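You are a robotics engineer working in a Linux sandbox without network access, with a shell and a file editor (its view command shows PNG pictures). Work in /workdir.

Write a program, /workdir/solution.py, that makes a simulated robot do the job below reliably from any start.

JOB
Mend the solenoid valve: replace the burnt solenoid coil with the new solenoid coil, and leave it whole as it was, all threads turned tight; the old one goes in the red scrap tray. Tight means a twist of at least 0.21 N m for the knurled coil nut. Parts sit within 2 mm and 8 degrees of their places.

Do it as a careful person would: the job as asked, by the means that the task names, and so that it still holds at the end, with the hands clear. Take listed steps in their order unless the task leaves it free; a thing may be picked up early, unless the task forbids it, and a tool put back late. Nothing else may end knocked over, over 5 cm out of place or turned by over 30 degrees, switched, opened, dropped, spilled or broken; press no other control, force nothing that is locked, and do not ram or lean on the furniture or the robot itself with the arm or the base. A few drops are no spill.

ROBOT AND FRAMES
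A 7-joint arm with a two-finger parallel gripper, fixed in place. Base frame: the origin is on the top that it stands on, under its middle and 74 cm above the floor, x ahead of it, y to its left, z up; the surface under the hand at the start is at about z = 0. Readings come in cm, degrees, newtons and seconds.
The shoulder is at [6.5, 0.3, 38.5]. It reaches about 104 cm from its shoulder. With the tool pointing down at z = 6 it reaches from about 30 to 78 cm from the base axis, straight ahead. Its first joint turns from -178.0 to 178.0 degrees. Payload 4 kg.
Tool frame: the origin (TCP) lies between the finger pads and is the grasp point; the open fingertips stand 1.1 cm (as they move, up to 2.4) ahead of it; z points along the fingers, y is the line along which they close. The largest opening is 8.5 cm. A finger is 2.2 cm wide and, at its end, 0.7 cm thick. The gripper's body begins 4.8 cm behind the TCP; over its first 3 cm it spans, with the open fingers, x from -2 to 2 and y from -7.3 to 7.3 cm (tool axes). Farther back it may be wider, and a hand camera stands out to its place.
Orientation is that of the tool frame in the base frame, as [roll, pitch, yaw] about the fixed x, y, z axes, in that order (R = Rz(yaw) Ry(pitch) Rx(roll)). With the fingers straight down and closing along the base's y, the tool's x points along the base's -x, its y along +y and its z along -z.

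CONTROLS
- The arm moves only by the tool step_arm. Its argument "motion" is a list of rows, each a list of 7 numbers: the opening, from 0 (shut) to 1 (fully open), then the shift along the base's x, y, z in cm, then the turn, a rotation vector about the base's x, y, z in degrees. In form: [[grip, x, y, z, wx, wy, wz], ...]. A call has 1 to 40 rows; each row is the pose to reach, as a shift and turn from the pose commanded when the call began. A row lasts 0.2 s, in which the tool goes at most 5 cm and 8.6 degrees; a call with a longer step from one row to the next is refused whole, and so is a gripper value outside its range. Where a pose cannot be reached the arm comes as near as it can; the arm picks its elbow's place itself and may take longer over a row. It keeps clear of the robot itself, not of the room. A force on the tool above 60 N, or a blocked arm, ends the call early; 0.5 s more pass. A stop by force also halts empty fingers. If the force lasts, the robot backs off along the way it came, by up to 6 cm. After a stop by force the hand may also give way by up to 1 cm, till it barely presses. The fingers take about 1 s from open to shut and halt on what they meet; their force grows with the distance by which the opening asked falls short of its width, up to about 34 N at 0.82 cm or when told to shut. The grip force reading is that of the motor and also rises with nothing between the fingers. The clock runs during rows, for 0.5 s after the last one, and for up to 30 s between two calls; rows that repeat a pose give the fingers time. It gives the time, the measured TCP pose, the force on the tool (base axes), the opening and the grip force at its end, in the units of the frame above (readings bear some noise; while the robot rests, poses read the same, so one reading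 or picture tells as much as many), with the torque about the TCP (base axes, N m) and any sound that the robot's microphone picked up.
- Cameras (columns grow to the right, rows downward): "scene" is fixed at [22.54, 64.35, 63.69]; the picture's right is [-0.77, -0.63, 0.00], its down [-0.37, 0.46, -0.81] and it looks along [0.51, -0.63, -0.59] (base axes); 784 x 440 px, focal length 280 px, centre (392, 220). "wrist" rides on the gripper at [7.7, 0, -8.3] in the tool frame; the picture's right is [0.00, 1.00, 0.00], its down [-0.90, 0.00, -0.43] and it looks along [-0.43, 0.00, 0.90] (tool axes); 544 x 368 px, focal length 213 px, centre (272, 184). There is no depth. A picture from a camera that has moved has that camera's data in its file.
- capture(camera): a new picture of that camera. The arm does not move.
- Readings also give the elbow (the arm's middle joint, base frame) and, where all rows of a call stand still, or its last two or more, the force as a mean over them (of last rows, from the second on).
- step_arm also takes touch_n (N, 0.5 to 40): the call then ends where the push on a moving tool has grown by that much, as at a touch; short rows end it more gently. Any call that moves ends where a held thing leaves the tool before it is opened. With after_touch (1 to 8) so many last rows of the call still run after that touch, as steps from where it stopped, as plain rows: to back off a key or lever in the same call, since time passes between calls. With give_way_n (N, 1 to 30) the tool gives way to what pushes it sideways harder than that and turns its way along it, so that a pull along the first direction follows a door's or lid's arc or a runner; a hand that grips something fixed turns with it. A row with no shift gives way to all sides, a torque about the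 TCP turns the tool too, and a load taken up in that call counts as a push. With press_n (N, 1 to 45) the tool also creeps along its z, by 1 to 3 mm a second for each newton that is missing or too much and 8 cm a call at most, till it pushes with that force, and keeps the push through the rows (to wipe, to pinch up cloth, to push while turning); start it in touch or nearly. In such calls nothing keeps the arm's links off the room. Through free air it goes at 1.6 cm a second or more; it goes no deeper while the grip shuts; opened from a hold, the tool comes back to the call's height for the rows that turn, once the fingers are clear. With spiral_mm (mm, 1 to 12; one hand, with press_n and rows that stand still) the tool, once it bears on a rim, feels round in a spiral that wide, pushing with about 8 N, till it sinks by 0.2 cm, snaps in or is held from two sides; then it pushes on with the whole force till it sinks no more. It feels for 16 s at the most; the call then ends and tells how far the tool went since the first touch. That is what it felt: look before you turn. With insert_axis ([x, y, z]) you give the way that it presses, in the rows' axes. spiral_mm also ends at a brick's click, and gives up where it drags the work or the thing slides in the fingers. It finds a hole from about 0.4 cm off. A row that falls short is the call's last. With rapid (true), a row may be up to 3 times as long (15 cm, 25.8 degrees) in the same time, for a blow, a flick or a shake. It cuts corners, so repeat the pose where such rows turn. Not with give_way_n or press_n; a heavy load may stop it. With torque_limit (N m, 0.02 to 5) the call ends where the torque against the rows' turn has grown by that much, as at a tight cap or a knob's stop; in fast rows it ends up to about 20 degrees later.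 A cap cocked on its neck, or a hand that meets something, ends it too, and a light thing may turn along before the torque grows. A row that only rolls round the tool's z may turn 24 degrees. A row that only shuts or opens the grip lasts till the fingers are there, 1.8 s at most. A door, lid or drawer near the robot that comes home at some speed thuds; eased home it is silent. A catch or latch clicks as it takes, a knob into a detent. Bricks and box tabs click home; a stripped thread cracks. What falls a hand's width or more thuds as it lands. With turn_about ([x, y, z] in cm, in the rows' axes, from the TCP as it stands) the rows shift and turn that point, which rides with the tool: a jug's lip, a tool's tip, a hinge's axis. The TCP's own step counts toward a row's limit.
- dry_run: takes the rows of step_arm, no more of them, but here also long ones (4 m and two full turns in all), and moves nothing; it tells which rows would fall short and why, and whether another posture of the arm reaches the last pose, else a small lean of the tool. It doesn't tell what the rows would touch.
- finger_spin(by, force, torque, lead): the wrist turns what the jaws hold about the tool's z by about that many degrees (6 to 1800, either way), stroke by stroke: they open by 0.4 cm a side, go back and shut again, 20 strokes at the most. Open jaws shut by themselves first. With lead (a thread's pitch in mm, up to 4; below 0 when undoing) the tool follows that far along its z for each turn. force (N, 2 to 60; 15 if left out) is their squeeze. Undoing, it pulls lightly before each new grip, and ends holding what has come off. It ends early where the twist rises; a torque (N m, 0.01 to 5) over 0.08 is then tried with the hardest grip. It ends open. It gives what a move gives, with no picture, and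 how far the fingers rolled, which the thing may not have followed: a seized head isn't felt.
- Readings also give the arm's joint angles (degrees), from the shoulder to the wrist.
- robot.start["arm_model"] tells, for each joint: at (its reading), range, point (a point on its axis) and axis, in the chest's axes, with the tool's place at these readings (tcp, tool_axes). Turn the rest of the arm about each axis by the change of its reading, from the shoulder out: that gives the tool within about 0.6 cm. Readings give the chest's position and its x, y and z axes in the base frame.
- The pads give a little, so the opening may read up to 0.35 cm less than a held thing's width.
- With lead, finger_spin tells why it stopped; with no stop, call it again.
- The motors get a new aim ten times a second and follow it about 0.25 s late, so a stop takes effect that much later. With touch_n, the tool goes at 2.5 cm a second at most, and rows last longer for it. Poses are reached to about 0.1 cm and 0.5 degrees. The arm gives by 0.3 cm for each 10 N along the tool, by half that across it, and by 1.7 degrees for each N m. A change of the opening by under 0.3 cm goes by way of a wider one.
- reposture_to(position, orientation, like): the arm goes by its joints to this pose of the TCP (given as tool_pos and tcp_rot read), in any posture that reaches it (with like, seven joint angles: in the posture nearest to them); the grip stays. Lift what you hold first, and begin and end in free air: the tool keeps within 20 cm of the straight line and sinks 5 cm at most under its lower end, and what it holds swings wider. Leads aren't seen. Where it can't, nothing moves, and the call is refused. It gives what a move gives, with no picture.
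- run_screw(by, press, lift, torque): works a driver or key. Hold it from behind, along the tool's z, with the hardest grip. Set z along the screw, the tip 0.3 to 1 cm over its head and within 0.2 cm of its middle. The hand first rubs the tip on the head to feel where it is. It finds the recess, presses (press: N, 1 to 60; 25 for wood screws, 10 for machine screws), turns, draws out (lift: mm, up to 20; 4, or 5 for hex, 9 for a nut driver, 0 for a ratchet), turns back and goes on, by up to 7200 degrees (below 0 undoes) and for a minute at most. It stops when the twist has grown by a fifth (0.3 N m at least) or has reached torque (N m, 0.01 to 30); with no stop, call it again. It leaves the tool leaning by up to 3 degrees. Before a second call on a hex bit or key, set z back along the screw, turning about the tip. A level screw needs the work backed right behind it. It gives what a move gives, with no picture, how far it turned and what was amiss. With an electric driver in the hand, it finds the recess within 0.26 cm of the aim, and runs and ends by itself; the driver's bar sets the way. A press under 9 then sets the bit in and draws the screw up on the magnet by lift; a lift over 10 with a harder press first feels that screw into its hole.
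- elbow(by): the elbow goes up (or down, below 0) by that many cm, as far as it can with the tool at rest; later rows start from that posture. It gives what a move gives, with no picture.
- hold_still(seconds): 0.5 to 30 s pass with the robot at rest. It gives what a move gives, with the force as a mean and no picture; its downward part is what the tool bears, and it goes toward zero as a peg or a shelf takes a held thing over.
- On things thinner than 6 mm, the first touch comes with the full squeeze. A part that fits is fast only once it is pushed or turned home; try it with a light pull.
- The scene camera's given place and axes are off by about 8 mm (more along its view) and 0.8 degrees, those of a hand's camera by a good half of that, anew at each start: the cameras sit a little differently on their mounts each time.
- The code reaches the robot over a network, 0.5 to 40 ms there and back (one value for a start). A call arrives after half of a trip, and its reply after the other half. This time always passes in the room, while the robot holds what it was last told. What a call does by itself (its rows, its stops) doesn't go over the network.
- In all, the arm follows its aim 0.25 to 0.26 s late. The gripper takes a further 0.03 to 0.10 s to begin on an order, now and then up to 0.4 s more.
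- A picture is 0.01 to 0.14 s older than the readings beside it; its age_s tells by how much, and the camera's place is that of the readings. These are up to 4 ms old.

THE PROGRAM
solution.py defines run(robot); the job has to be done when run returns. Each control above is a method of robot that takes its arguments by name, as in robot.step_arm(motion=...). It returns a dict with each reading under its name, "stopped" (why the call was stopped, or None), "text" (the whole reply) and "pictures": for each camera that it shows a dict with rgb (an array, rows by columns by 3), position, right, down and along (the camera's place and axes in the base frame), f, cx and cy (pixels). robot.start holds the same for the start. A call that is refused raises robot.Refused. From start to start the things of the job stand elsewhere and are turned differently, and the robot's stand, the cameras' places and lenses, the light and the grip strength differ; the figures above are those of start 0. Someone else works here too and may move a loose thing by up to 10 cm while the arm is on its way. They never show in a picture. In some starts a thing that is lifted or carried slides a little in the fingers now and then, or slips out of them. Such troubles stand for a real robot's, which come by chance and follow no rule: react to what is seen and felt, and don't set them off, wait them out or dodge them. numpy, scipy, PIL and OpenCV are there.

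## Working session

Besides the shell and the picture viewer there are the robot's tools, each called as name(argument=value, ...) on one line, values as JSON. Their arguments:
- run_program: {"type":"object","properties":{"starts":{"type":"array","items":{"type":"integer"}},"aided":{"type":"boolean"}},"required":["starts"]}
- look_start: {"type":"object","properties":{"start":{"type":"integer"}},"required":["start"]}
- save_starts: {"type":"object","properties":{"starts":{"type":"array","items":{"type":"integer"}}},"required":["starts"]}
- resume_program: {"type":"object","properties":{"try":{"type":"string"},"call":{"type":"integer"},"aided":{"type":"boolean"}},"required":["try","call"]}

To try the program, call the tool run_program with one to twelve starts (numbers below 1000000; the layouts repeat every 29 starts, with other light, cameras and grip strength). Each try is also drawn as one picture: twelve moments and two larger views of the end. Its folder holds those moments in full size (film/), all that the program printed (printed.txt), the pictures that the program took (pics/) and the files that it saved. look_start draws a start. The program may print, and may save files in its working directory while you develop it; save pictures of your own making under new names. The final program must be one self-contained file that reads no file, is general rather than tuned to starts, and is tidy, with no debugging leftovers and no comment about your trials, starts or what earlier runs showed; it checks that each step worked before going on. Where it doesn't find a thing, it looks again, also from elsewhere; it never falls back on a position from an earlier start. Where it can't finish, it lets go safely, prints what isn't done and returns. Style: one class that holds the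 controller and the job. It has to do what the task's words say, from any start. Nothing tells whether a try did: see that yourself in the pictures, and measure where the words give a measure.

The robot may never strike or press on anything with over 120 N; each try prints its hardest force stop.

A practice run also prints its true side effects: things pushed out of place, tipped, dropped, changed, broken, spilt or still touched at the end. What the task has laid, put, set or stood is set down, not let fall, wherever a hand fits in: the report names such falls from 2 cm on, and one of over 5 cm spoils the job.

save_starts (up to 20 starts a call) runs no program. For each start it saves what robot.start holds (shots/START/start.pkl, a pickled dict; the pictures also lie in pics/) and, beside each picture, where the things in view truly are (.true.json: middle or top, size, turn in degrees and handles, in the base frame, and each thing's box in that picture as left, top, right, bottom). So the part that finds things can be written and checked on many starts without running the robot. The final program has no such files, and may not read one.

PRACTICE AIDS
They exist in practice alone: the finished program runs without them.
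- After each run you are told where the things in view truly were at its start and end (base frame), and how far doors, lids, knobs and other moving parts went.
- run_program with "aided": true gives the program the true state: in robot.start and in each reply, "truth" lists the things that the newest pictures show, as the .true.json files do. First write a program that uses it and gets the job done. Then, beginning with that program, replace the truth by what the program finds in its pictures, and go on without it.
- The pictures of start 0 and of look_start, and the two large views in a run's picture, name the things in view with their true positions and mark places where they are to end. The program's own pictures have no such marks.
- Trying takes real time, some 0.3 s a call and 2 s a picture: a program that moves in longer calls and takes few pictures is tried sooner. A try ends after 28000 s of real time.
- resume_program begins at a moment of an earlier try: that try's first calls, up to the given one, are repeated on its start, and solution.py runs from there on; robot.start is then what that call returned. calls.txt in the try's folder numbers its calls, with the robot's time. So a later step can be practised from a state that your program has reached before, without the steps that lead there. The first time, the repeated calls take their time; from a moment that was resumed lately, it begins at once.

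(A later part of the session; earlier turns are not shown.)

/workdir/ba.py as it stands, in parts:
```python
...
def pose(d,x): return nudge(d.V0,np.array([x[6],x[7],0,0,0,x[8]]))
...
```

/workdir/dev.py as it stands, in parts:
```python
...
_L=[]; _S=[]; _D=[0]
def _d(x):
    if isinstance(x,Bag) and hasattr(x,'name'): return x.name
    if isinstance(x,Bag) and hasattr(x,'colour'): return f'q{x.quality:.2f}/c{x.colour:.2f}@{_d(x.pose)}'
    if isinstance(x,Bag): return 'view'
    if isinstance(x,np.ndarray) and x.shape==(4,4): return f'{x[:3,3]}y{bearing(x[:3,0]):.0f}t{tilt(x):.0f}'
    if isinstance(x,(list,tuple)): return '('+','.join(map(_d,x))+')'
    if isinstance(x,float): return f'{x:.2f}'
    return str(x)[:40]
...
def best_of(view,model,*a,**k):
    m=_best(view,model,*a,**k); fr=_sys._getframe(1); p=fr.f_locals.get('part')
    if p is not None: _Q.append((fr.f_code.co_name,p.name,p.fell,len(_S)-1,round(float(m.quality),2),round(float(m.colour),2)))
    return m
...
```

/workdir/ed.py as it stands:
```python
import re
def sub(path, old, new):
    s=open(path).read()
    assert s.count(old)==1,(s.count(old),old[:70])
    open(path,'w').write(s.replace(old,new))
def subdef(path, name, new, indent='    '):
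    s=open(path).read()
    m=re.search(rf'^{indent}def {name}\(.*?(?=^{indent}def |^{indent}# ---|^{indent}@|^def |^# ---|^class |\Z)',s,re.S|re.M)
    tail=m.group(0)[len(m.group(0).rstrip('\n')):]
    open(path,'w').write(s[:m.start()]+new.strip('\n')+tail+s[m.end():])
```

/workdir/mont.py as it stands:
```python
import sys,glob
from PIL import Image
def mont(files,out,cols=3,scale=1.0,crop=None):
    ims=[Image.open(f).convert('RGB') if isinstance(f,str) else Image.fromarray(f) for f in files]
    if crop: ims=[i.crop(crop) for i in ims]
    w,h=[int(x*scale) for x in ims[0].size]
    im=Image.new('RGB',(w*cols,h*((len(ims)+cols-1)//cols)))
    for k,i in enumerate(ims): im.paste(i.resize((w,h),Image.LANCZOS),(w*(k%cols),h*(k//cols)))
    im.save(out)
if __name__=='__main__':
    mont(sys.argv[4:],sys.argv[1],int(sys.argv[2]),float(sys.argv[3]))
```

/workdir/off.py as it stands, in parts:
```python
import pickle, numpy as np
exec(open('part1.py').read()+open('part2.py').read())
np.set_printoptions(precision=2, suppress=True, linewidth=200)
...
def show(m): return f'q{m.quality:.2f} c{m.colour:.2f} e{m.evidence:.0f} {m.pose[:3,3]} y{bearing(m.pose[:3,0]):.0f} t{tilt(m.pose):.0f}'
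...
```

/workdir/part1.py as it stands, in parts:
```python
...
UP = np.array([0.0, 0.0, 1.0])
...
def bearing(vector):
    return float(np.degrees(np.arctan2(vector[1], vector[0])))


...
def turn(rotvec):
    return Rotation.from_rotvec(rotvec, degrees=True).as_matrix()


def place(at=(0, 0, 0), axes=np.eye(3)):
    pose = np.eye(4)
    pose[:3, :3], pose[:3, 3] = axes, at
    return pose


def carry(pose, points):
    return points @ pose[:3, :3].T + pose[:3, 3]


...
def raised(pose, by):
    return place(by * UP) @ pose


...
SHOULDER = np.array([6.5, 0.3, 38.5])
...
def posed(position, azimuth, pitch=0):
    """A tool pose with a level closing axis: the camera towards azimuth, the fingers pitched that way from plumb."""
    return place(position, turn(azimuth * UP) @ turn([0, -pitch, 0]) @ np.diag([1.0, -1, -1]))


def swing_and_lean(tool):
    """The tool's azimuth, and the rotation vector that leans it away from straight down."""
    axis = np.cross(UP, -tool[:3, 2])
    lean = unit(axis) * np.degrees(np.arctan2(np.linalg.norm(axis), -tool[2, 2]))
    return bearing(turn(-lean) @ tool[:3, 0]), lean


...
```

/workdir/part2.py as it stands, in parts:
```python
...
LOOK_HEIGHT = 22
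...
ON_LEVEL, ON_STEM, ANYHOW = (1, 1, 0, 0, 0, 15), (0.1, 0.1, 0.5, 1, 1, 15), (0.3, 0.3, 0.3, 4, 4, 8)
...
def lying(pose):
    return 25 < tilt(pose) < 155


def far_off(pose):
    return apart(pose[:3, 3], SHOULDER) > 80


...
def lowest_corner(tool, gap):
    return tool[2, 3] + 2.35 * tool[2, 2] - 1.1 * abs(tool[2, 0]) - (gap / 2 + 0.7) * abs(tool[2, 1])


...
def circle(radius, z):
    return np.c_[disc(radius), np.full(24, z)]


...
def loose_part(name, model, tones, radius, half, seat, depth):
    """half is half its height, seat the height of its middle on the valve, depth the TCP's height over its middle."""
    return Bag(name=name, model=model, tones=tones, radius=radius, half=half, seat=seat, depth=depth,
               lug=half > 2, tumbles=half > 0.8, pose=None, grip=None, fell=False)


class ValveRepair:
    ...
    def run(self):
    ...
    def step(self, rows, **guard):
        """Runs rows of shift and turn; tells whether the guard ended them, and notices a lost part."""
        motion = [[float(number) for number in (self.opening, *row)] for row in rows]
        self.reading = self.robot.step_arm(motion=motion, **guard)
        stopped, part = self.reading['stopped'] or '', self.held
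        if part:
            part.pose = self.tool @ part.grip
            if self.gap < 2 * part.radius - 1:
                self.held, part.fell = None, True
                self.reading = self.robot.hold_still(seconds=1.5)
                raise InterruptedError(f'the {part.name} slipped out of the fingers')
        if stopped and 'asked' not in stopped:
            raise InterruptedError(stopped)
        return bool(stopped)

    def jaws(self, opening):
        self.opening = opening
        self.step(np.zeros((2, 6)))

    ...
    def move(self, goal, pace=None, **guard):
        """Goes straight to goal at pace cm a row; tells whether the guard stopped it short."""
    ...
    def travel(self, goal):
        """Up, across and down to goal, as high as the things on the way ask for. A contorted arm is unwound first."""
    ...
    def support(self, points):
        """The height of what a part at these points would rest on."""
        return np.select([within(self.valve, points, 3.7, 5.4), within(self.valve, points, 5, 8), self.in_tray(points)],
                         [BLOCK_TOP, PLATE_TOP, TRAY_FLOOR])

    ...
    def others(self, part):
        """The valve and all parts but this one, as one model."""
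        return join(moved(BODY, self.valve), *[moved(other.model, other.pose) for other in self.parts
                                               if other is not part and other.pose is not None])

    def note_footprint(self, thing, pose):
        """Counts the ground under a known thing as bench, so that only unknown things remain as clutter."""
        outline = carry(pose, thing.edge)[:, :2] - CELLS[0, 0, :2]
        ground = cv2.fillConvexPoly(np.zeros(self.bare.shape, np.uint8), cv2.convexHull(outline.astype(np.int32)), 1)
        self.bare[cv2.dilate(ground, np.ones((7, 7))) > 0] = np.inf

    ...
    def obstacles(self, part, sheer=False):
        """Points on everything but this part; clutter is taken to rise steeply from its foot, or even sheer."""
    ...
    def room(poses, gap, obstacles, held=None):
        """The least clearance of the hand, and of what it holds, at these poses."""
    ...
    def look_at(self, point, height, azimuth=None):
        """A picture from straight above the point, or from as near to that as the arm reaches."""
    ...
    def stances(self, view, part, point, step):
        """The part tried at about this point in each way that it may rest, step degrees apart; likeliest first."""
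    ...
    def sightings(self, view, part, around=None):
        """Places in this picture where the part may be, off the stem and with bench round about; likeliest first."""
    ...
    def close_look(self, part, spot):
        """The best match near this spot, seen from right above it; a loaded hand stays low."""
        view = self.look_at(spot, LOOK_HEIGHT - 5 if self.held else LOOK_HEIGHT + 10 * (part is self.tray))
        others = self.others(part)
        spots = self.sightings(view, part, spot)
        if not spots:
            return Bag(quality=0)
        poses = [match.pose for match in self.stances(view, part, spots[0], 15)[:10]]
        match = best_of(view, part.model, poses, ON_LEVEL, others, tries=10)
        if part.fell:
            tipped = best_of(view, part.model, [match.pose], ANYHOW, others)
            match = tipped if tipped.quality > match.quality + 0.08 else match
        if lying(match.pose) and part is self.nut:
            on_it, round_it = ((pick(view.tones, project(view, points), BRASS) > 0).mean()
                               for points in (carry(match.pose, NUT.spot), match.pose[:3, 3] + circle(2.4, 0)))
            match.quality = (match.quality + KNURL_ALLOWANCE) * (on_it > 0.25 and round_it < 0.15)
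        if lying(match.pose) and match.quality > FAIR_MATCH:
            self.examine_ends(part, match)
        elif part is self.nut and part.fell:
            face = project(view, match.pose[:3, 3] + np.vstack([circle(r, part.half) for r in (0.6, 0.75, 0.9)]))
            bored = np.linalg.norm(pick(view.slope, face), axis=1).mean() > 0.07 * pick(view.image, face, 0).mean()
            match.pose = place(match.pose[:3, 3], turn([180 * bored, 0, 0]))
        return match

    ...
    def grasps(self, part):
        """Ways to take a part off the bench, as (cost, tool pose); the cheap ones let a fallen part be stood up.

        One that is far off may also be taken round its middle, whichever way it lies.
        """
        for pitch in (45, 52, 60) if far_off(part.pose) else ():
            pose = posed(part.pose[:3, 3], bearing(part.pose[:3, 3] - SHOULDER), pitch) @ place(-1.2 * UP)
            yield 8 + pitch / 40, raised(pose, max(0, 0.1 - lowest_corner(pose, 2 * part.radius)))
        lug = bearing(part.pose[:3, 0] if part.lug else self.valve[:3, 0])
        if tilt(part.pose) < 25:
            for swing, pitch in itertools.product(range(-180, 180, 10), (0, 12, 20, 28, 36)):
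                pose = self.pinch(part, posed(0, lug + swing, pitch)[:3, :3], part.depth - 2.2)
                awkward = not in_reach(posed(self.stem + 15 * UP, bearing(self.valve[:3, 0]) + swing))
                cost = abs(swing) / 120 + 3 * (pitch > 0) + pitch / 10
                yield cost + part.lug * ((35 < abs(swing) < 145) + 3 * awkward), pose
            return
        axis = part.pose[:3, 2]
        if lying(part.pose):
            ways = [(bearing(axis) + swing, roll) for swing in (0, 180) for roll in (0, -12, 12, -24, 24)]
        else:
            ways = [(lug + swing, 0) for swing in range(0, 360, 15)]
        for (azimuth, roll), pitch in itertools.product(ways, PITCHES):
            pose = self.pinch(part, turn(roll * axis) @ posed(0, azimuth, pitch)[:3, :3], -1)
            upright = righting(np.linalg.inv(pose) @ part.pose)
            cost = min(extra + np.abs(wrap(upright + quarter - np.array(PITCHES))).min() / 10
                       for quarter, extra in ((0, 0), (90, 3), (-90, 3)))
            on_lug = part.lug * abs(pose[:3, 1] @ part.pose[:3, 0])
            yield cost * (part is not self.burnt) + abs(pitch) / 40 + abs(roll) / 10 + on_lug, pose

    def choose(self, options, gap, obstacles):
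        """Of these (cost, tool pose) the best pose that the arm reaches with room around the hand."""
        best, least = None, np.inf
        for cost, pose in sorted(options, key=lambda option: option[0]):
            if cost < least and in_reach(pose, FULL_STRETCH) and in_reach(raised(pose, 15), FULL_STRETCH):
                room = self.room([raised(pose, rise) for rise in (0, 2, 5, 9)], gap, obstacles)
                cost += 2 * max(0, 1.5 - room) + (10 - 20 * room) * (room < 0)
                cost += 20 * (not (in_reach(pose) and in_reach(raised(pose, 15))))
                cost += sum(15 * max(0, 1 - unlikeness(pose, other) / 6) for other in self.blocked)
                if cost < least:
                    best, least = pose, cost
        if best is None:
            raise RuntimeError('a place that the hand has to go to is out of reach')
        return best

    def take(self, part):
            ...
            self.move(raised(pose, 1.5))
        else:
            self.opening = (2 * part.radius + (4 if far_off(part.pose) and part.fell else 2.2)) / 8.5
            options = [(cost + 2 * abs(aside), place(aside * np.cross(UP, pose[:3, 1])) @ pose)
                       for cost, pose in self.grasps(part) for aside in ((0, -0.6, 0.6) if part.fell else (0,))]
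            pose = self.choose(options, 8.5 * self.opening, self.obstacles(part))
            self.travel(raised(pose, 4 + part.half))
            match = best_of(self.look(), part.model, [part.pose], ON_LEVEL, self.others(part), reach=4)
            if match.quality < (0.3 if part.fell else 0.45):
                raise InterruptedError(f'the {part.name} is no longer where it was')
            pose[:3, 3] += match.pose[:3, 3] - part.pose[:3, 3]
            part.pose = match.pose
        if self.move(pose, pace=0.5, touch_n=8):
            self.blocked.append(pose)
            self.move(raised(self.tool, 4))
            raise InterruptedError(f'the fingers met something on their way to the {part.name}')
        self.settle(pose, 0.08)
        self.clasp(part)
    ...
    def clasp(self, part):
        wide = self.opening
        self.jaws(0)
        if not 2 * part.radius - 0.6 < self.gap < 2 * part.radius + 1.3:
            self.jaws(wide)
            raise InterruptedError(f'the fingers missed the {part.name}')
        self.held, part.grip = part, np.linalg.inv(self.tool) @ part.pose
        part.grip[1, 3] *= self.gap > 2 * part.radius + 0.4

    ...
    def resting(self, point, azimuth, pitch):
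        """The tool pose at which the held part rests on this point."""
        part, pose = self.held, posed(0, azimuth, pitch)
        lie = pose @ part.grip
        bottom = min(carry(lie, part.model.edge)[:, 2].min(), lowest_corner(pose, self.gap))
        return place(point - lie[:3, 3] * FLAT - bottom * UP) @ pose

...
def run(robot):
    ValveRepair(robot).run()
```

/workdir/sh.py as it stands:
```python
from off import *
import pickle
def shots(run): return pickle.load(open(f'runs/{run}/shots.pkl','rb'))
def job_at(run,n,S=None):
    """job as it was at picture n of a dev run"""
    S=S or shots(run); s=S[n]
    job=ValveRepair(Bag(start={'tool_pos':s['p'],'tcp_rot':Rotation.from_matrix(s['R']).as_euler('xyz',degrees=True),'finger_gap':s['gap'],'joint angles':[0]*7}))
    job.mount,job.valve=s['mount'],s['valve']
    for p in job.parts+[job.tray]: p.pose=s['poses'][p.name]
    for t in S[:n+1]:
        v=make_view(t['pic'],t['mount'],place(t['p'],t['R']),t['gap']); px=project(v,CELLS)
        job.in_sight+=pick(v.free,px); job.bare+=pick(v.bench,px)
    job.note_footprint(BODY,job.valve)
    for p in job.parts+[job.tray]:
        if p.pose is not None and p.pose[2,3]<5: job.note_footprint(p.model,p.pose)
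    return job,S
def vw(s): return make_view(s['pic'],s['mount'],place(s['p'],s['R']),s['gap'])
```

View /workdir/pv1.png

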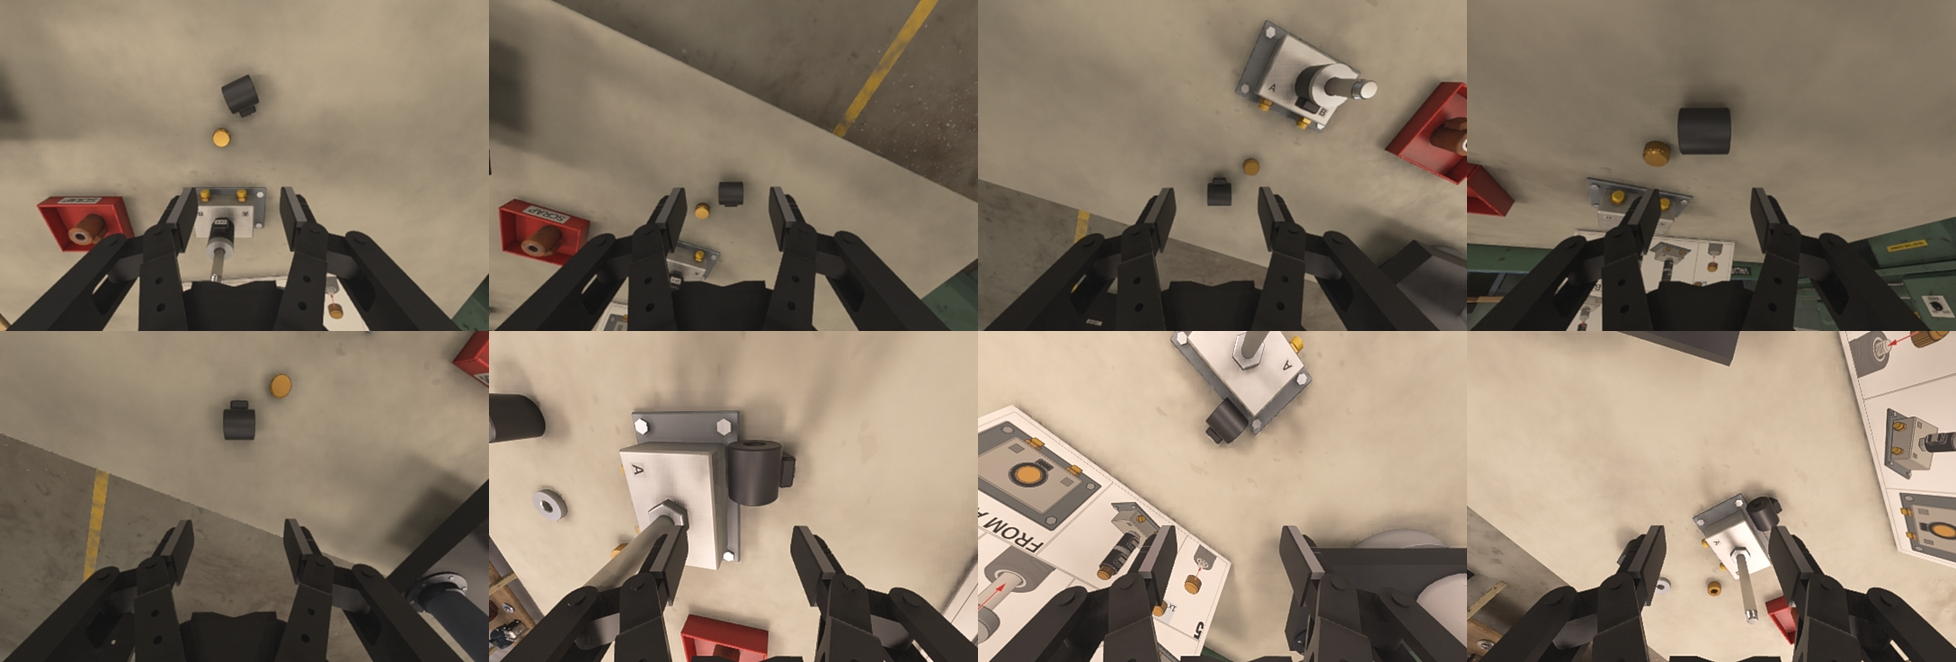

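```bash
cd /workdir && rm sh.py && cat > t46.py <<'E'
from off import *
S=shots('060_start212')
job,view=job_at(S,46); part=job.upper; part.fell=True
print([t for t in S[46]['truth'] if 'coil' in t['name'] and 'burnt' not in t['name']][:3])
spots=job.sightings(view,part,np.array([4.28,55.23,2.1])); print(spots)
st=job.stances(view,part,spots[0],15); others=job.others(part)
for i,m in enumerate(st[:25]):
    f=best_of(view,part.model,[m.pose],ON_LEVEL,others)
    print(i,show(m),'ax%.0f'%bearing(m.pose[:3,2]),'->',show(f),'ax%.0f'%bearing(f.pose[:3,2]))
tr=place([4.28,55.28,2.1],turn([0,0,114])@turn([0,90,0]))
for r in range(0,360,15):
    p=tr@place(axes=turn([0,0,r])); f=best_of(view,part.model,[p],ON_LEVEL,others); print(r,p[:3,0],show(f))
E
python t46.py
```

```text
[{'name': 'solenoid coil', 'centre': [25.5, 52.0, 7.7], 'size': [4.2, 5.2, 4.3], 'yaw': -89.0, 'tilt': 0, 'foot_top_z': [5.5, 9.8]}, {'name': 'coil spacer', 'centre': [26.0, 52.0, 10.3], 'size': [4.2, 4.2, 0.9], 'yaw': -90.0, 'tilt': 0, 'foot_top_z': [9.8, 10.7]}, {'name': 'solenoid coil', 'centre': [4.7, 55.4, 1.9], 'size': [4.2, 5.2, 4.3], 'yaw': 24.0, 'tilt': 90, 'foot_top_z': [-0.9, 4.8]}]
[array([ 4.39, 55.22,  2.1 ]), array([ 4.36, 55.23,  2.1 ])]
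0 q0.79 c0.87 e96 [ 4.47 55.22  3.01] y-179 t90 ax-150 -> q0.91 c0.89 e113 [ 4.45 55.25  3.01] y175 t90 ax-156
1 q0.80 c0.94 e91 [ 4.39 55.22  2.1 ] y30 t90 ax120 -> q0.97 c0.96 e107 [ 4.33 55.24  2.1 ] y25 t90 ax115
2 q0.80 c0.94 e91 [ 4.39 55.22  2.1 ] y30 t90 ax-60 -> q0.97 c0.96 e107 [ 4.33 55.24  2.1 ] y25 t90 ax-65
3 q0.75 c0.92 e82 [ 4.47 55.22  3.01] y1 t90 ax30 -> q0.85 c0.93 e94 [ 4.44 55.26  3.01] y-5 t90 ax24
4 q0.66 c0.83 e82 [ 4.64 55.3   3.01] y166 t90 ax-165 -> q0.92 c0.89 e114 [ 4.45 55.26  3.01] y175 t90 ax-156
5 q0.66 c0.90 e77 [ 4.47 55.13  2.1 ] y15 t90 ax105 -> q0.97 c0.96 e107 [ 4.33 55.24  2.1 ] y25 t90 ax115
6 q0.66 c0.90 e77 [ 4.47 55.13  2.1 ] y15 t90 ax-75 -> q0.97 c0.96 e106 [ 4.33 55.24  2.1 ] y25 t90 ax-65
7 q0.60 c0.80 e73 [ 4.9  55.04  2.1 ] y105 t90 ax15 -> q0.59 c0.79 e71 [ 4.81 55.04  2.1 ] y102 t90 ax12
8 q0.66 c0.88 e72 [ 4.73 55.13  3.01] y-14 t90 ax15 -> q0.85 c0.92 e93 [ 4.44 55.27  3.01] y-5 t90 ax24
9 q0.74 c0.89 e72 [ 4.31 55.3   3.01] y91 t90 ax120 -> q0.91 c0.94 e85 [ 4.32 55.32  3.01] y87 t90 ax116
10 q0.74 c0.88 e71 [ 4.3  55.3   3.01] y-89 t90 ax-60 -> q0.90 c0.94 e85 [ 4.32 55.31  3.01] y-93 t90 ax-64
11 q0.56 c0.80 e69 [ 4.47 55.39  2.1 ] y105 t90 ax-165 -> q0.73 c0.83 e97 [ 4.36 55.46  2.1 ] y114 t90 ax-156
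12 q0.70 c0.88 e69 [ 4.47 55.22  3.01] y-104 t90 ax-75 -> q0.90 c0.94 e85 [ 4.33 55.31  3.01] y-94 t90 ax-65
13 q0.70 c0.88 e69 [ 4.47 55.22  3.01] y76 t90 ax105 -> q0.90 c0.95 e85 [ 4.32 55.33  3.01] y87 t90 ax116
14 q0.55 c0.83 e68 [ 4.39 55.39  2.1 ] y-75 t90 ax-165 -> q0.73 c0.84 e99 [ 4.5  55.14  2.1 ] y-66 t90 ax-156
15 q0.63 c0.91 e67 [ 4.47 55.13  2.1 ] y-150 t90 ax30 -> q0.69 c0.91 e77 [ 4.41 55.34  2.1 ] y-156 t90 ax24
16 q0.60 c0.77 e67 [ 4.55 55.39  2.1 ] y-150 t90 ax-60 -> q0.73 c0.71 e75 [ 4.35 55.23  2.1 ] y-156 t90 ax-66
17 q0.61 c0.76 e67 [ 4.64 55.3   2.1 ] y-165 t90 ax-75 -> q0.73 c0.71 e75 [ 4.35 55.23  2.1 ] y-156 t90 ax-66
18 q0.60 c0.77 e67 [ 4.55 55.39  2.1 ] y-150 t90 ax120 -> q0.72 c0.71 e75 [ 4.35 55.23  2.1 ] y-156 t90 ax114
19 q0.61 c0.76 e67 [ 4.64 55.3   2.1 ] y-165 t90 ax105 -> q0.73 c0.71 e75 [ 4.35 55.23  2.1 ] y-156 t90 ax114
20 q0.57 c0.83 e67 [ 5.05 55.04  2.1 ] y135 t90 ax-135 -> q0.54 c0.80 e63 [ 5.06 55.02  2.1 ] y134 t90 ax-136
21 q0.57 c0.82 e67 [ 5.06 55.04  2.1 ] y135 t90 ax45 -> q0.54 c0.80 e63 [ 5.06 55.03  2.1 ] y134 t90 ax44
22 q0.56 c0.76 e66 [ 4.22 55.92  2.1 ] y-75 t90 ax15 -> q0.62 c0.71 e73 [ 4.11 55.99  2.1 ] y-66 t90 ax24
23 q0.54 c0.84 e65 [ 4.97 55.48  2.1 ] y180 t90 ax-90 -> q0.50 c0.81 e61 [ 4.87 55.29  2.1 ] y179 t90 ax-91
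24 q0.54 c0.84 e65 [ 4.97 55.48  2.1 ] y180 t90 ax90 -> q0.51 c0.81 e62 [ 4.86 55.23  2.1 ] y-179 t90 ax91
0 [-0.  0. -1.] q1.01 c0.97 e93 [ 4.37 55.24  2.1 ] y114 t90
15 [-0.24 -0.11 -0.97] q1.01 c0.97 e93 [ 4.37 55.24  2.1 ] y-156 t90
30 [-0.46 -0.2  -0.87] q0.88 c0.90 e88 [ 4.37 55.24  2.1 ] y-156 t90
45 [-0.65 -0.29 -0.71] q0.82 c0.78 e83 [ 4.37 55.24  2.1 ] y-156 t90
60 [-0.79 -0.35 -0.5 ] q0.76 c0.73 e79 [ 4.37 55.24  2.1 ] y-156 t90
75 [-0.88 -0.39 -0.26] q0.71 c0.70 e73 [ 4.36 55.23  2.1 ] y-156 t90
90 [-0.91 -0.41 -0.  ] q0.75 c0.78 e78 [ 4.36 55.23  2.1 ] y-156 t90
105 [-0.88 -0.39  0.26] q0.63 c0.83 e72 [ 4.36 55.23  2.1 ] y-156 t90
120 [-0.79 -0.35  0.5 ] q0.68 c0.87 e78 [ 4.37 55.24  2.1 ] y-156 t90
135 [-0.65 -0.29  0.71] q0.62 c0.79 e71 [ 4.35 55.23  2.1 ] y-156 t90
150 [-0.46 -0.2   0.87] q0.60 c0.84 e66 [ 4.37 55.23  2.1 ] y-156 t90
165 [-0.24 -0.11  0.97] q0.70 c0.94 e74 [ 4.37 55.23  2.1 ] y-156 t90
180 [-0. -0.  1.] q0.66 c0.84 e72 [ 4.37 55.24  2.1 ] y-95 t90
195 [0.24 0.11 0.97] q0.58 c0.66 e67 [ 4.37 55.24  2.1 ] y24 t90
210 [0.46 0.2  0.87] q0.62 c0.58 e80 [ 4.35 55.25  2.1 ] y25 t90
225 [0.65 0.29 0.71] q0.71 c0.64 e92 [ 4.36 55.25  2.1 ] y25 t90
240 [0.79 0.35 0.5 ] q0.75 c0.79 e95 [ 4.33 55.24  2.1 ] y25 t90
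255 [0.88 0.39 0.26] q0.85 c0.94 e103 [ 4.36 55.25  2.1 ] y25 t90
270 [0.91 0.41 0.  ] q0.98 c0.97 e107 [ 4.34 55.24  2.1 ] y25 t90
285 [ 0.88  0.39 -0.26] q0.97 c0.97 e108 [ 4.35 55.24  2.1 ] y25 t90
300 [ 0.79  0.35 -0.5 ] q0.99 c0.97 e107 [ 4.37 55.25  2.1 ] y25 t90
315 [ 0.65  0.29 -0.71] q0.95 c0.97 e98 [ 4.36 55.24  2.1 ] y25 t90
330 [ 0.46  0.2  -0.87] q0.97 c0.97 e93 [ 4.37 55.24  2.1 ] y24 t90
345 [ 0.24  0.11 -0.97] q1.01 c0.97 e93 [ 4.36 55.24  2.1 ] y24 t90
```

```bash
cd /workdir && timeout 550 python slipstat.py > slips.txt; wc -l slips.txt; awk '{print}' slips.txt | cut -c1-120 | tail -130
```

```text
135 slips.txt
020 5 coil nut screw_on>fetch>take>move z6 went 0 t0 z1
021 25 coil nut take_off>park>lower z19 went 2 t0 z1
022 9 sound coil take_off>park z19 went 35 t90 z2
022 9 new coil put_on>slide_down>park z7 went 30 t180 z2
022 9 spacer put_on>slide_down>hover>move z19 went 0 t0 z0
023 9 coil nut take_off>park>lower z19 went 7 t0 z1
023 9 sound coil take_off>park z20 went 12 t0 z2
024 40 coil nut take_off>park>lower z19 went 1 t90 z2
024 40 spacer put_on>slide_down>hover z19 went 7 t0 z0
024 40 coil nut screw_on>fetch>take>move z6 LOST
024 42 new coil put_on>slide_down>hover>move z19 went 1 t0 z2
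024 42 coil nut screw_on>hover>move z19 went 5 t180 z1
024 43 coil nut take_off>park>lower z19 went 1 t0 z1
024 43 sound coil take_off>take>move z20 went 0 t0 z13
024 43 sound coil put_on>slide_down>hover>move z19 went 0 t0 z2
024 55 coil nut take_off>park>lower>move z3 went 1 t0 z1
024 55 spacer put_on>fetch>take>move z6 went 0 t0 z0
024 55 spacer put_on>fetch>take>move z5 went 0 t0 z0
025 30 spacer take_off>take>move z18 went 0 t0 z10
025 30 spacer put_on>slide_down>hover>move z19 went 1 t0 z0
025 30 spacer put_on>slide_down>hover>move z17 went 0 t0 z0
025 39 burnt coil scrap>take>move z19 went 0 t0 z8
025 41 coil nut screw_on>hover>move z20 went 0 t0 z1
026 52 burnt coil scrap>take>move z19 went 0 t0 z8
026 52 spacer put_on>slide_down>hover>move z13 went 1 t0 z0
026 53 coil nut take_off>park>lower z19 went 9 t0 z1
026 54 sound coil take_off>park>lower z20 went 49 t90 z2
027 54 sound coil put_on>slide_down>hover>move z17 went 10 t180 z2
027 54 sound coil put_on>fetch>park>lower>move z9 went 6 t90 z2
027 61 spacer put_on>slide_down>hover>move z13 went 0 t0 z0
027 64 sound coil take_off>park>lower z20 went 7 t90 z2
027 64 spacer take_off>park>lower z19 went 1 t0 z0
027 64 spacer put_on>fetch>take>move z6 went 0 t0 z0
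027 68 coil nut take_off>park>lower z7 went 1 t0 z1
036 71 spacer put_on>slide_down>hover>move z19 went 1 t0 z0
036 71 coil nut screw_on>hover>move z22 went 1 t0 z17
036 73 spacer take_off>park>lower z19 went 1 t0 z0
036 73 coil nut screw_on>fetch>take>move z6 went 0 t0 z1
036 74 coil nut take_off>park>lower z19 went 8 t90 z6
036 74 new coil put_on>fetch>take>move z7 went 0 t0 z2
036 75 new coil put_on>slide_down>hover z19 went 19 t90 z2
036 77 spacer put_on>fetch>take>move z5 went 0 t0 z0
036 78 burnt coil scrap>take>move z17 went 0 t0 z8
036 78 sound coil put_on>fetch>take>move z7 went 1 t0 z2
037 81 new coil put_on>slide_down>hover>move z19 went 20 t0 z2
037 84 coil nut take_off>park>lower>move z3 went 0 t0 z1
037 84 spacer take_off>take>move z18 went 0 t0 z10
037 84 new coil put_on>fetch>take>move z7 went 1 t0 z2
037 87 sound coil put_on>fetch>take>move z7 went 2 t0 z2
037 89 spacer put_on>fetch>take>move z5 went 0 t0 z0
037 89 sound coil put_on>fetch>take>move z7 went 3 t0 z2
037 91 coil nut take_off>park>lower z19 went 4 t0 z1
038 102 new coil put_on>fetch>take>move z7 went 3 t0 z2
038 93 coil nut take_off>park>lower z19 went 2 t0 z1
038 93 sound coil put_on>fetch>take>move z7 went 1 t0 z2
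038 97 sound coil take_off>park>lower z19 went 2 t90 z2
038 97 coil nut screw_on>hover z19 went 29 t180 z1
040 104 new coil put_on>fetch>take>move z7 went 6 t90 z2
040 104 sound coil put_on>fetch>take>move z7 went 0 t0 z2
040 104 sound coil put_on>fetch>take>move z7 went 2 t0 z2
040 105 coil nut take_off>park>lower z5 went 0 t0 z1
040 106 spacer put_on>slide_down>hover>move z15 went 1 t0 z0
040 107 sound coil put_on>slide_down>hover>move z19 went 13 t90 z2
040 109 new coil put_on>fetch>take>move z7 went 0 t0 z2
040 109 coil nut screw_on>move z18 went 4 t0 z1
041 118 spacer put_on>fetch>take>move z5 went 1 t0 z0
041 121 sound coil put_on>slide_down>hover>move z19 went 0 t0 z2
041 122 coil nut take_off>park>lower z19 went 4 t180 z1
041 122 spacer take_off>park>lower>move z3 went 0 t0 z0
044 1014 new coil put_on>fetch>take>move z7 went 0 t0 z2
045 125 coil nut screw_on>fetch>park>lower>move z13 went 6 t0 z1
045 126 sound coil put_on>fetch>park>lower z22 LOST
045 127 new coil put_on>slide_down>hover>move z19 went 3 t0 z2
045 127 coil nut screw_on>fetch>park>lower z9 went 5 t180 z1
048 126 coil nut take_off>park z19 went 10 t180 z1
048 126 burnt coil scrap>take>move z12 went 0 t0 z8
048 126 sound coil put_on>slide_down>hover>move z18 went 6 t90 z2
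048 130 burnt coil scrap>take>move z11 went 0 t0 z8
048 133 spacer take_off>take>move z14 went 0 t0 z10
048 133 coil nut screw_on>hover z20 went 3 t180 z1
048 136 burnt coil scrap>take>move z11 went 0 t0 z8
048 137 burnt coil scrap>take>move z12 went 0 t0 z8
048 137 new coil put_on>slide_down>hover>move z19 went 3 t0 z2
048 137 coil nut screw_on>fetch>park>lower z6 went 2 t180 z1
048 137 coil nut screw_on>fetch>park>lower z6 went 0 t180 z1
048 137 coil nut screw_on>fetch>park>lower z7 went 12 t0 z1
048 138 coil nut take_off>park z19 went 16 t0 z1
048 138 burnt coil scrap>take>move z12 went 0 t0 z8
053 1037 sound coil put_on>fetch>take>move z7 went 0 t0 z2
054 173 burnt coil scrap>take>move z11 went 0 t0 z8
054 177 coil nut take_off>park z19 went 4 t0 z5
054 177 spacer put_on>fetch>take>move z5 went 0 t0 z0
054 179 coil nut screw_on>fetch>take>move z6 went 0 t0 z1
054 180 burnt coil scrap>find>close_look>look_at z28 LOST
054 182 spacer take_off>park>lower z5 went 0 t0 z0
054 183 sound coil put_on>fetch>take>move z7 went 0 t0 z2
054 183 sound coil put_on>slide_down>hover z19 went 5 t0 z2
055 184 coil nut screw_on>fetch>take>move z6 went 1 t0 z1
055 186 sound coil recover>park>lower>move z11 went 5 t90 z2
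055 186 spacer take_off>park>lower z5 went 0 t0 z0
055 186 new coil put_on>slide_down>park z7 went 21 t90 z2
055 188 sound coil take_off>park>lower z7 went 0 t0 z2
055 190 new coil put_on>slide_down>park>move z17 went 2 t0 z2
055 193 new coil put_on>fetch>take>move z7 went 1 t0 z2
055 193 coil nut screw_on>hover>move z19 went 5 t180 z1
055 193 coil nut screw_on>hover>move z19 went 1 t0 z1
055 194 coil nut take_off>park z19 went 16 t0 z1
055 194 new coil put_on>fetch>park z7 went 29 t0 z2
055 194 new coil put_on>slide_down>hover>move z19 went 1 t0 z2
055 195 sound coil put_on>slide_down>hover z19 went 7 t0 z2
059 204 spacer put_on>fetch>take>move z6 went 0 t0 z0
059 204 coil nut screw_on>fetch>park>lower z5 went 0 t0 z1
059 204 coil nut screw_on>hover>move z16 went 7 t180 z1
059 204 coil nut screw_on>fetch>park>lower z6 went 5 t90 z2
059 204 coil nut screw_on>hover z19 went 3 t0 z1
059 206 sound coil put_on>slide_down>hover z19 went 9 t0 z2
059 206 sound coil put_on>slide_down>hover>move z19 went 2 t0 z2
059 207 coil nut take_off>park>lower z19 went 7 t180 z1
059 209 spacer take_off>take>move z13 went 0 t0 z10
059 209 coil nut screw_on>hover>move z14 went 0 t0 z1
059 210 coil nut take_off>park>lower z19 went 2 t0 z1
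059 210 sound coil put_on>fetch>take>move z7 went 1 t0 z2
059 210 coil nut screw_on>move z15 went 0 t0 z1
060 213 burnt coil scrap>take>move z16 went 0 t0 z8
060 213 new coil put_on>slide_down>park>move z14 went 3 t0 z2
060 214 new coil put_on>slide_down>park>move z14 went 5 t90 z2
060 214 new coil put_on>fetch>park>lower>move z11 went 7 t90 z2
060 214 new coil put_on>fetch>park>lower>move z23 went 9 t90 z2
060 216 sound coil put_on>fetch>take>move z2 went 1 t90 z2
060 218 new coil put_on>fetch>park>lower z14 LOST
```

```bash
cd /workdir && cp part2.py part2_v10a.py && python - <<'E'
from ed import *
P='part2.py'
sub(P,"""               lug=half > 2, tumbles=half > 0.8, pose=None, grip=None, fell=False)""",
"""               lug=half > 2, tumbles=half > 0.8, pose=None, grip=None, width=None, fell=False, in_doubt=False)""")
sub(P,"if self.gap < 2 * part.radius - 1:","if self.gap < part.width - 1:")
sub(P,'''        """The best match near this spot, seen from right above it; a loaded hand stays low."""
        view = self.look_at(spot, LOOK_HEIGHT - 5 if self.held else LOOK_HEIGHT + 10 * (part is self.tray))
''','''        """The best match near this spot from right above it, from a new side if in doubt; a loaded hand stays low."""
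        height = LOOK_HEIGHT - 5 if self.held else LOOK_HEIGHT + 10 * (part is self.tray)
        view = self.look_at(spot, height, swing_and_lean(self.tool)[0] + 100 * part.in_doubt)
''')
sub(P,'''        One that is far off may also be taken round its middle, whichever way it lies.
        """
        for pitch in (45, 52, 60) if far_off(part.pose) else ():
            pose = posed(part.pose[:3, 3], bearing(part.pose[:3, 3] - SHOULDER), pitch) @ place(-1.2 * UP)
            yield 8 + pitch / 40, raised(pose, max(0, 0.1 - lowest_corner(pose, 2 * part.radius)))
''','''        Just to get it into the open, one that lies may be taken by its ends, and one that is far off anyhow.
        """
        axis, middle = part.pose[:3, 2], part.pose[:3, 3]
        ways = [(bearing(axis) + side, pitch) for side in (-90, 90) for pitch in (0, 15, 30) if lying(part.pose)]
        ways += [(bearing(middle - SHOULDER), pitch) for pitch in (45, 52, 60) if far_off(part.pose)]
        for azimuth, pitch in ways:
            pose = posed(middle, azimuth, pitch) @ place(-1.2 * UP)
            floor = self.support(middle + circle(1.2, 0)).max()
            yield 8 + pitch / 40, raised(pose, max(0, floor + 0.1 - lowest_corner(pose, 2 * part.radius)))
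''')
sub(P,'''        axis = part.pose[:3, 2]
        if lying(part.pose):
            ways = [(bearing(axis) + swing''','''        if lying(part.pose):
            ways = [(bearing(axis) + swing''')
sub(P,'''            if match.quality < (0.3 if part.fell else 0.45):
                raise''','''            part.in_doubt = match.quality < (0.3 if part.fell else 0.45)
            if part.in_doubt:
                raise''')
sub(P,'''        wide = self.opening
        self.jaws(0)
        if not 2 * part.radius - 0.6 < self.gap < 2 * part.radius + 1.3:
''','''        wide, least = self.opening, 2 * (min(part.radius, part.half) if lying(part.pose) else part.radius)
        self.jaws(0)
        if not least - 0.6 < self.gap < 2 * part.radius + 1.3:
''')
sub(P,'''        self.held, part.grip = part, np.linalg.inv(self.tool) @ part.pose
''','''        self.held, part.grip, part.width = part, np.linalg.inv(self.tool) @ part.pose, min(self.gap, 2 * part.radius)
''')
E
awk 'length>120' part2.py; cat > t47.py <<'E'
from off import *
import time
S=shots('060_start214')
job,view=job_at(S,len(S)-1); V=job.valve
def trial(part,pose,label):
    part.fell=True; part.pose=pose; job.note_footprint(part.model,pose); ob=job.obstacles(part); gap=2*part.radius+2.2
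    options=[(cost + 2 * abs(aside), place(aside * np.cross(UP, pose[:3, 1])) @ pose) for cost, pose in job.grasps(part) for aside in (0,-.6,.6)]
    p=job.choose(options,gap,ob)
    print(label,carry(np.linalg.inv(V),p[:3,3]),'endwise %.2f'%abs(p[:3,1]@pose[:3,2]),f'pitch{np.degrees(np.arcsin(p[2,0])):.0f} room {job.room([raised(p,r) for r in (0,2,5,9)],gap,ob):.2f} fine {job.room([raised(p,r) for r in np.arange(0,12,.3)],gap,ob):.2f}')
trial(job.new,job.new.pose,'as in 214')
for part,x in ((job.new,6.4),(job.new,7),(job.new,8),(job.nut,6.1),(job.nut,7)):
    for sx in (-1,1):
        for y in (0,3,6):
            xx=sx*(x+(1.1 if sx>0 and 1<y<5 else 0))
            trial(part,V@place([xx,y,part.radius],turn([90,0,0])@turn([0,0,0 if sx>0 else 180])),f'{part.name} {xx:.1f} {y}')
    part.pose=None
E
python t47.py
```

```text
as in 214 [-6.4 -3.6  3.3] endwise 1.00 pitch0 room 0.17 fine 0.17
new coil -6.4 0 [-7.    0.    3.14] endwise 1.00 pitch30 room 1.27 fine 1.27
new coil -6.4 3 [-7.    3.    3.14] endwise 1.00 pitch30 room 1.22 fine 1.22
new coil -6.4 6 [-6.4   8.98  3.26] endwise 0.00 pitch-15 room 0.79 fine 0.79
new coil 6.4 0 [ 6.89 -2.45  3.39] endwise 0.00 pitch-0 room 0.12 fine -0.36
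new coil 7.5 3 [8.1  3.   3.14] endwise 1.00 pitch30 room 1.52 fine 1.52
new coil 6.4 6 [6.87 3.02 3.57] endwise 0.00 pitch-14 room 0.06 fine -0.34
new coil -7.0 0 [-7.6   0.    3.14] endwise 1.00 pitch30 room 1.52 fine 1.52
new coil -7.0 3 [-7.6   3.    3.14] endwise 1.00 pitch30 room 1.52 fine 1.52
new coil -7.0 6 [-7.    8.98  3.26] endwise 0.00 pitch-15 room 0.56 fine 0.56
new coil 7.0 0 [7.6  0.   3.14] endwise 1.00 pitch30 room 0.31 fine 0.30
new coil 8.1 3 [8.1  5.98 3.26] endwise 0.00 pitch-15 room 0.23 fine 0.23
new coil 7.0 6 [6.76 8.98 3.23] endwise 0.00 pitch-15 room 0.03 fine 0.03
new coil -8.0 0 [-8.47 -2.98  3.57] endwise 0.00 pitch-14 room 0.32 fine 0.32
new coil -8.0 3 [-8.    5.98  3.26] endwise 0.00 pitch-15 room 0.16 fine 0.16
new coil -8.0 6 [-8.    8.98  3.26] endwise 0.00 pitch-15 room 0.64 fine 0.64
new coil 8.0 0 [ 8.25 -2.45  3.27] endwise 0.00 pitch-0 room 0.08 fine -0.34
new coil 9.1 3 [9.57 0.02 3.57] endwise 0.00 pitch-14 room 1.41 fine 1.41
new coil 8.0 6 [8.24 3.6  3.23] endwise 0.00 pitch-15 room 0.04 fine -0.35
coil nut -6.1 0 [-6.7   0.    3.13] endwise 1.00 pitch30 room 1.06 fine 1.06
coil nut -6.1 3 [-6.7   3.    3.13] endwise 1.00 pitch30 room 1.08 fine 1.07
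coil nut -6.1 6 [-6.34  7.22  3.06] endwise 0.00 pitch-15 room 0.25 fine 0.25
coil nut 6.1 0 [7.3  0.   3.13] endwise 1.00 pitch30 room 0.01 fine -0.00
coil nut 7.2 3 [7.8  3.   2.69] endwise 1.00 pitch30 room 1.29 fine 1.29
coil nut 6.1 6 [6.34 7.22 3.06] endwise 0.00 pitch-15 room 0.25 fine 0.25
coil nut -7.0 0 [-7.6   0.    2.69] endwise 1.00 pitch30 room 1.15 fine 1.15
coil nut -7.0 3 [-7.6   3.    2.69] endwise 1.00 pitch30 room 1.15 fine 1.15
coil nut -7.0 6 [-7.24  5.95  3.06] endwise 0.00 pitch-15 room 0.00 fine 0.00
coil nut 7.0 0 [7.6  0.   2.69] endwise 1.00 pitch30 room 0.35 fine 0.29
coil nut 8.1 3 [8.7  3.   2.69] endwise 1.00 pitch30 room 2.01 fine 2.01
coil nut 7.0 6 [7.24 5.95 3.06] endwise 0.00 pitch-15 room 0.00 fine 0.00
```

```bash
cd /workdir && md5sum solution.py final_v9.py && python - <<'E'
from ed import *
sub('part2.py',"for rise in (0, 2, 5, 9)]","for rise in (0, 0.7, 1.5, 2.5, 5, 9)]")
E
diff part2.py part2_v10a.py | head -70; python t47.py | awk '{print}' | cut -c1-110
cat > fault8.py <<'E'

import random as _rnd
def _main(job):
    """lays parts on their side along the valve's plate"""
    rs=_rnd.Random(int(job.robot.start['pictures']['wrist']['rgb'].astype(int).sum())+_SEED)
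    todo={job.nut.name, rs.choice([job.upper.name,job.new.name])}
    hover=job.hover
    def hv(p):
        if p.name not in todo: return hover(p)
        todo.discard(p.name)
        opts=[]
        for _ in range(60):
            spot=carry(job.valve,np.array([rs.choice([-1,1])*(5.2+p.radius+rs.random()*0.8),rs.uniform(-3,3),0]))
            for a in (90,-90):
                pose=job.resting(spot,bearing(job.valve[:3,0])+a,62)
                opts.append((rs.random(),raised(pose,1.5)))
        pose=job.choose(opts,job.gap+1.5,job.obstacles(p))
        job.travel(raised(pose,18))
        job.move(pose,pace=0.6,touch_n=5)
        job.reading=job.robot.step_arm(motion=[[(job.gap+1.2)/8.5]+[0.]*6]*3)
        job.reading=job.robot.step_arm(motion=[[(job.gap)/8.5,0,0,k,0,0,0] for k in (2,4,6,9,12,15,18,18)])
        _L.append(f"{job.reading['time']:6.1f} DROP {p.name} {_d(job.tool)} {carry(np.linalg.inv(job.valve),(pose@p.grip)[:3,3])}")
        job.opening=0.
        job.step(np.zeros((8,6)))
    job.hover=hv
    job.run()
E
(cat part1.py part2.py dev.py; echo '_SEED=2'; cat fault8.py) > solution.py && python -c "import solution"
```

```text
db9ef32984ef7b00242daf9e2bb12732  solution.py
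db9ef32984ef7b00242daf9e2bb12732  final_v9.py
65c65
<                lug=half > 2, tumbles=half > 0.8, pose=None, grip=None, width=None, fell=False, in_doubt=False)
---
>                lug=half > 2, tumbles=half > 0.8, pose=None, grip=None, fell=False)
154c154
<             if self.gap < part.width - 1:
---
>             if self.gap < 2 * part.radius - 1:
418,420c418,419
<         """The best match near this spot from right above it, from a new side if in doubt; a loaded hand stays low."""
<         height = LOOK_HEIGHT - 5 if self.held else LOOK_HEIGHT + 10 * (part is self.tray)
<         view = self.look_at(spot, height, swing_and_lean(self.tool)[0] + 100 * part.in_doubt)
---
>         """The best match near this spot, seen from right above it; a loaded hand stays low."""
>         view = self.look_at(spot, LOOK_HEIGHT - 5 if self.held else LOOK_HEIGHT + 10 * (part is self.tray))
543c542
<         Just to get it into the open, one that lies may be taken by its ends, and one that is far off anyhow.
---
>         One that is far off may also be taken round its middle, whichever way it lies.
545,551c544,546
<         axis, middle = part.pose[:3, 2], part.pose[:3, 3]
<         ways = [(bearing(axis) + side, pitch) for side in (-90, 90) for pitch in (0, 15, 30) if lying(part.pose)]
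<         ways += [(bearing(middle - SHOULDER), pitch) for pitch in (45, 52, 60) if far_off(part.pose)]
<         for azimuth, pitch in ways:
<             pose = posed(middle, azimuth, pitch) @ place(-1.2 * UP)
<             floor = self.support(middle + circle(1.2, 0)).max()
<             yield 8 + pitch / 40, raised(pose, max(0, floor + 0.1 - lowest_corner(pose, 2 * part.radius)))
---
>         for pitch in (45, 52, 60) if far_off(part.pose) else ():
>             pose = posed(part.pose[:3, 3], bearing(part.pose[:3, 3] - SHOULDER), pitch) @ place(-1.2 * UP)
>             yield 8 + pitch / 40, raised(pose, max(0, 0.1 - lowest_corner(pose, 2 * part.radius)))
559a555
>         axis = part.pose[:3, 2]
577c573
<                 room = self.room([raised(pose, rise) for rise in (0, 0.7, 1.5, 2.5, 5, 9)], gap, obstacles)
---
>                 room = self.room([raised(pose, rise) for rise in (0, 2, 5, 9)], gap, obstacles)
606,607c602
<             part.in_doubt = match.quality < (0.3 if part.fell else 0.45)
<             if part.in_doubt:
---
>             if match.quality < (0.3 if part.fell else 0.45):
620c615
<         wide, least = self.opening, 2 * (min(part.radius, part.half) if lying(part.pose) else part.radius)
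---
>         wide = self.opening
622c617
<         if not least - 0.6 < self.gap < 2 * part.radius + 1.3:
---
>         if not 2 * part.radius - 0.6 < self.gap < 2 * part.radius + 1.3:
625c620
<         self.held, part.grip, part.width = part, np.linalg.inv(self.tool) @ part.pose, min(self.gap, 2 * part.radius)
---
>         self.held, part.grip = part, np.linalg.inv(self.tool) @ part.pose
as in 214 [-6.4 -3.6  3.3] endwise 1.00 pitch0 room 0.17 fine 0.17
new coil -6.4 0 [-7.    0.    3.14] endwise 1.00 pitch30 room 1.27 fine 1.27
new coil -6.4 3 [-7.    3.    3.14] endwise 1.00 pitch30 room 1.22 fine 1.22
new coil -6.4 6 [-6.4   8.98  3.26] endwise 0.00 pitch-15 room 0.79 fine 0.79
new coil 6.4 0 [7.6  0.   3.14] endwise 1.00 pitch30 room 0.31 fine 0.30
new coil 7.5 3 [8.1  3.   3.14] endwise 1.00 pitch30 room 1.52 fine 1.52
new coil 6.4 6 [6.16 8.98 3.23] endwise 0.00 pitch-15 room 0.02 fine 0.02
new coil -7.0 0 [-7.6   0.    3.14] endwise 1.00 pitch30 room 1.52 fine 1.52
new coil -7.0 3 [-7.6   3.    3.14] endwise 1.00 pitch30 room 1.52 fine 1.52
new coil -7.0 6 [-7.    8.98  3.26] endwise 0.00 pitch-15 room 0.56 fine 0.56
new coil 7.0 0 [7.6  0.   3.14] endwise 1.00 pitch30 room 0.31 fine 0.30
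new coil 8.1 3 [8.1  5.98 3.26] endwise 0.00 pitch-15 room 0.23 fine 0.23
new coil 7.0 6 [6.76 8.98 3.23] endwise 0.00 pitch-15 room 0.03 fine 0.03
new coil -8.0 0 [-8.47 -2.98  3.57] endwise 0.00 pitch-14 room 0.32 fine 0.32
new coil -8.0 3 [-8.    5.98  3.26] endwise 0.00 pitch-15 room 0.16 fine 0.16
new coil -8.0 6 [-8.    8.98  3.26] endwise 0.00 pitch-15 room 0.64 fine 0.64
new coil 8.0 0 [8.6  0.   3.14] endwise 1.00 pitch30 room 1.30 fine 1.30
new coil 9.1 3 [9.57 0.02 3.57] endwise 0.00 pitch-14 room 1.41 fine 1.41
new coil 8.0 6 [7.76 8.98 3.23] endwise 0.00 pitch-15 room 0.04 fine 0.04
coil nut -6.1 0 [-6.7   0.    3.13] endwise 1.00 pitch30 room 1.06 fine 1.06
coil nut -6.1 3 [-6.7   3.    3.13] endwise 1.00 pitch30 room 1.08 fine 1.07
coil nut -6.1 6 [-6.34  7.22  3.06] endwise 0.00 pitch-15 room 0.25 fine 0.25
coil nut 6.1 0 [ 6.57 -0.63  3.33] endwise 0.00 pitch-14 room -0.21 fine -0.26
coil nut 7.2 3 [7.8  3.   2.69] endwise 1.00 pitch30 room 1.29 fine 1.29
coil nut 6.1 6 [6.34 7.22 3.06] endwise 0.00 pitch-15 room 0.25 fine 0.25
coil nut -7.0 0 [-7.6   0.    2.69] endwise 1.00 pitch30 room 1.15 fine 1.15
coil nut -7.0 3 [-7.6   3.    2.69] endwise 1.00 pitch30 room 1.15 fine 1.15
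coil nut -7.0 6 [-7.24  5.95  3.06] endwise 0.00 pitch-15 room 0.00 fine 0.00
coil nut 7.0 0 [7.6  0.   2.69] endwise 1.00 pitch30 room 0.35 fine 0.29
coil nut 8.1 3 [8.7  3.   2.69] endwise 1.00 pitch30 room 2.01 fine 2.01
coil nut 7.0 6 [7.24 5.95 3.06] endwise 0.00 pitch-15 room 0.00 fine 0.00
```

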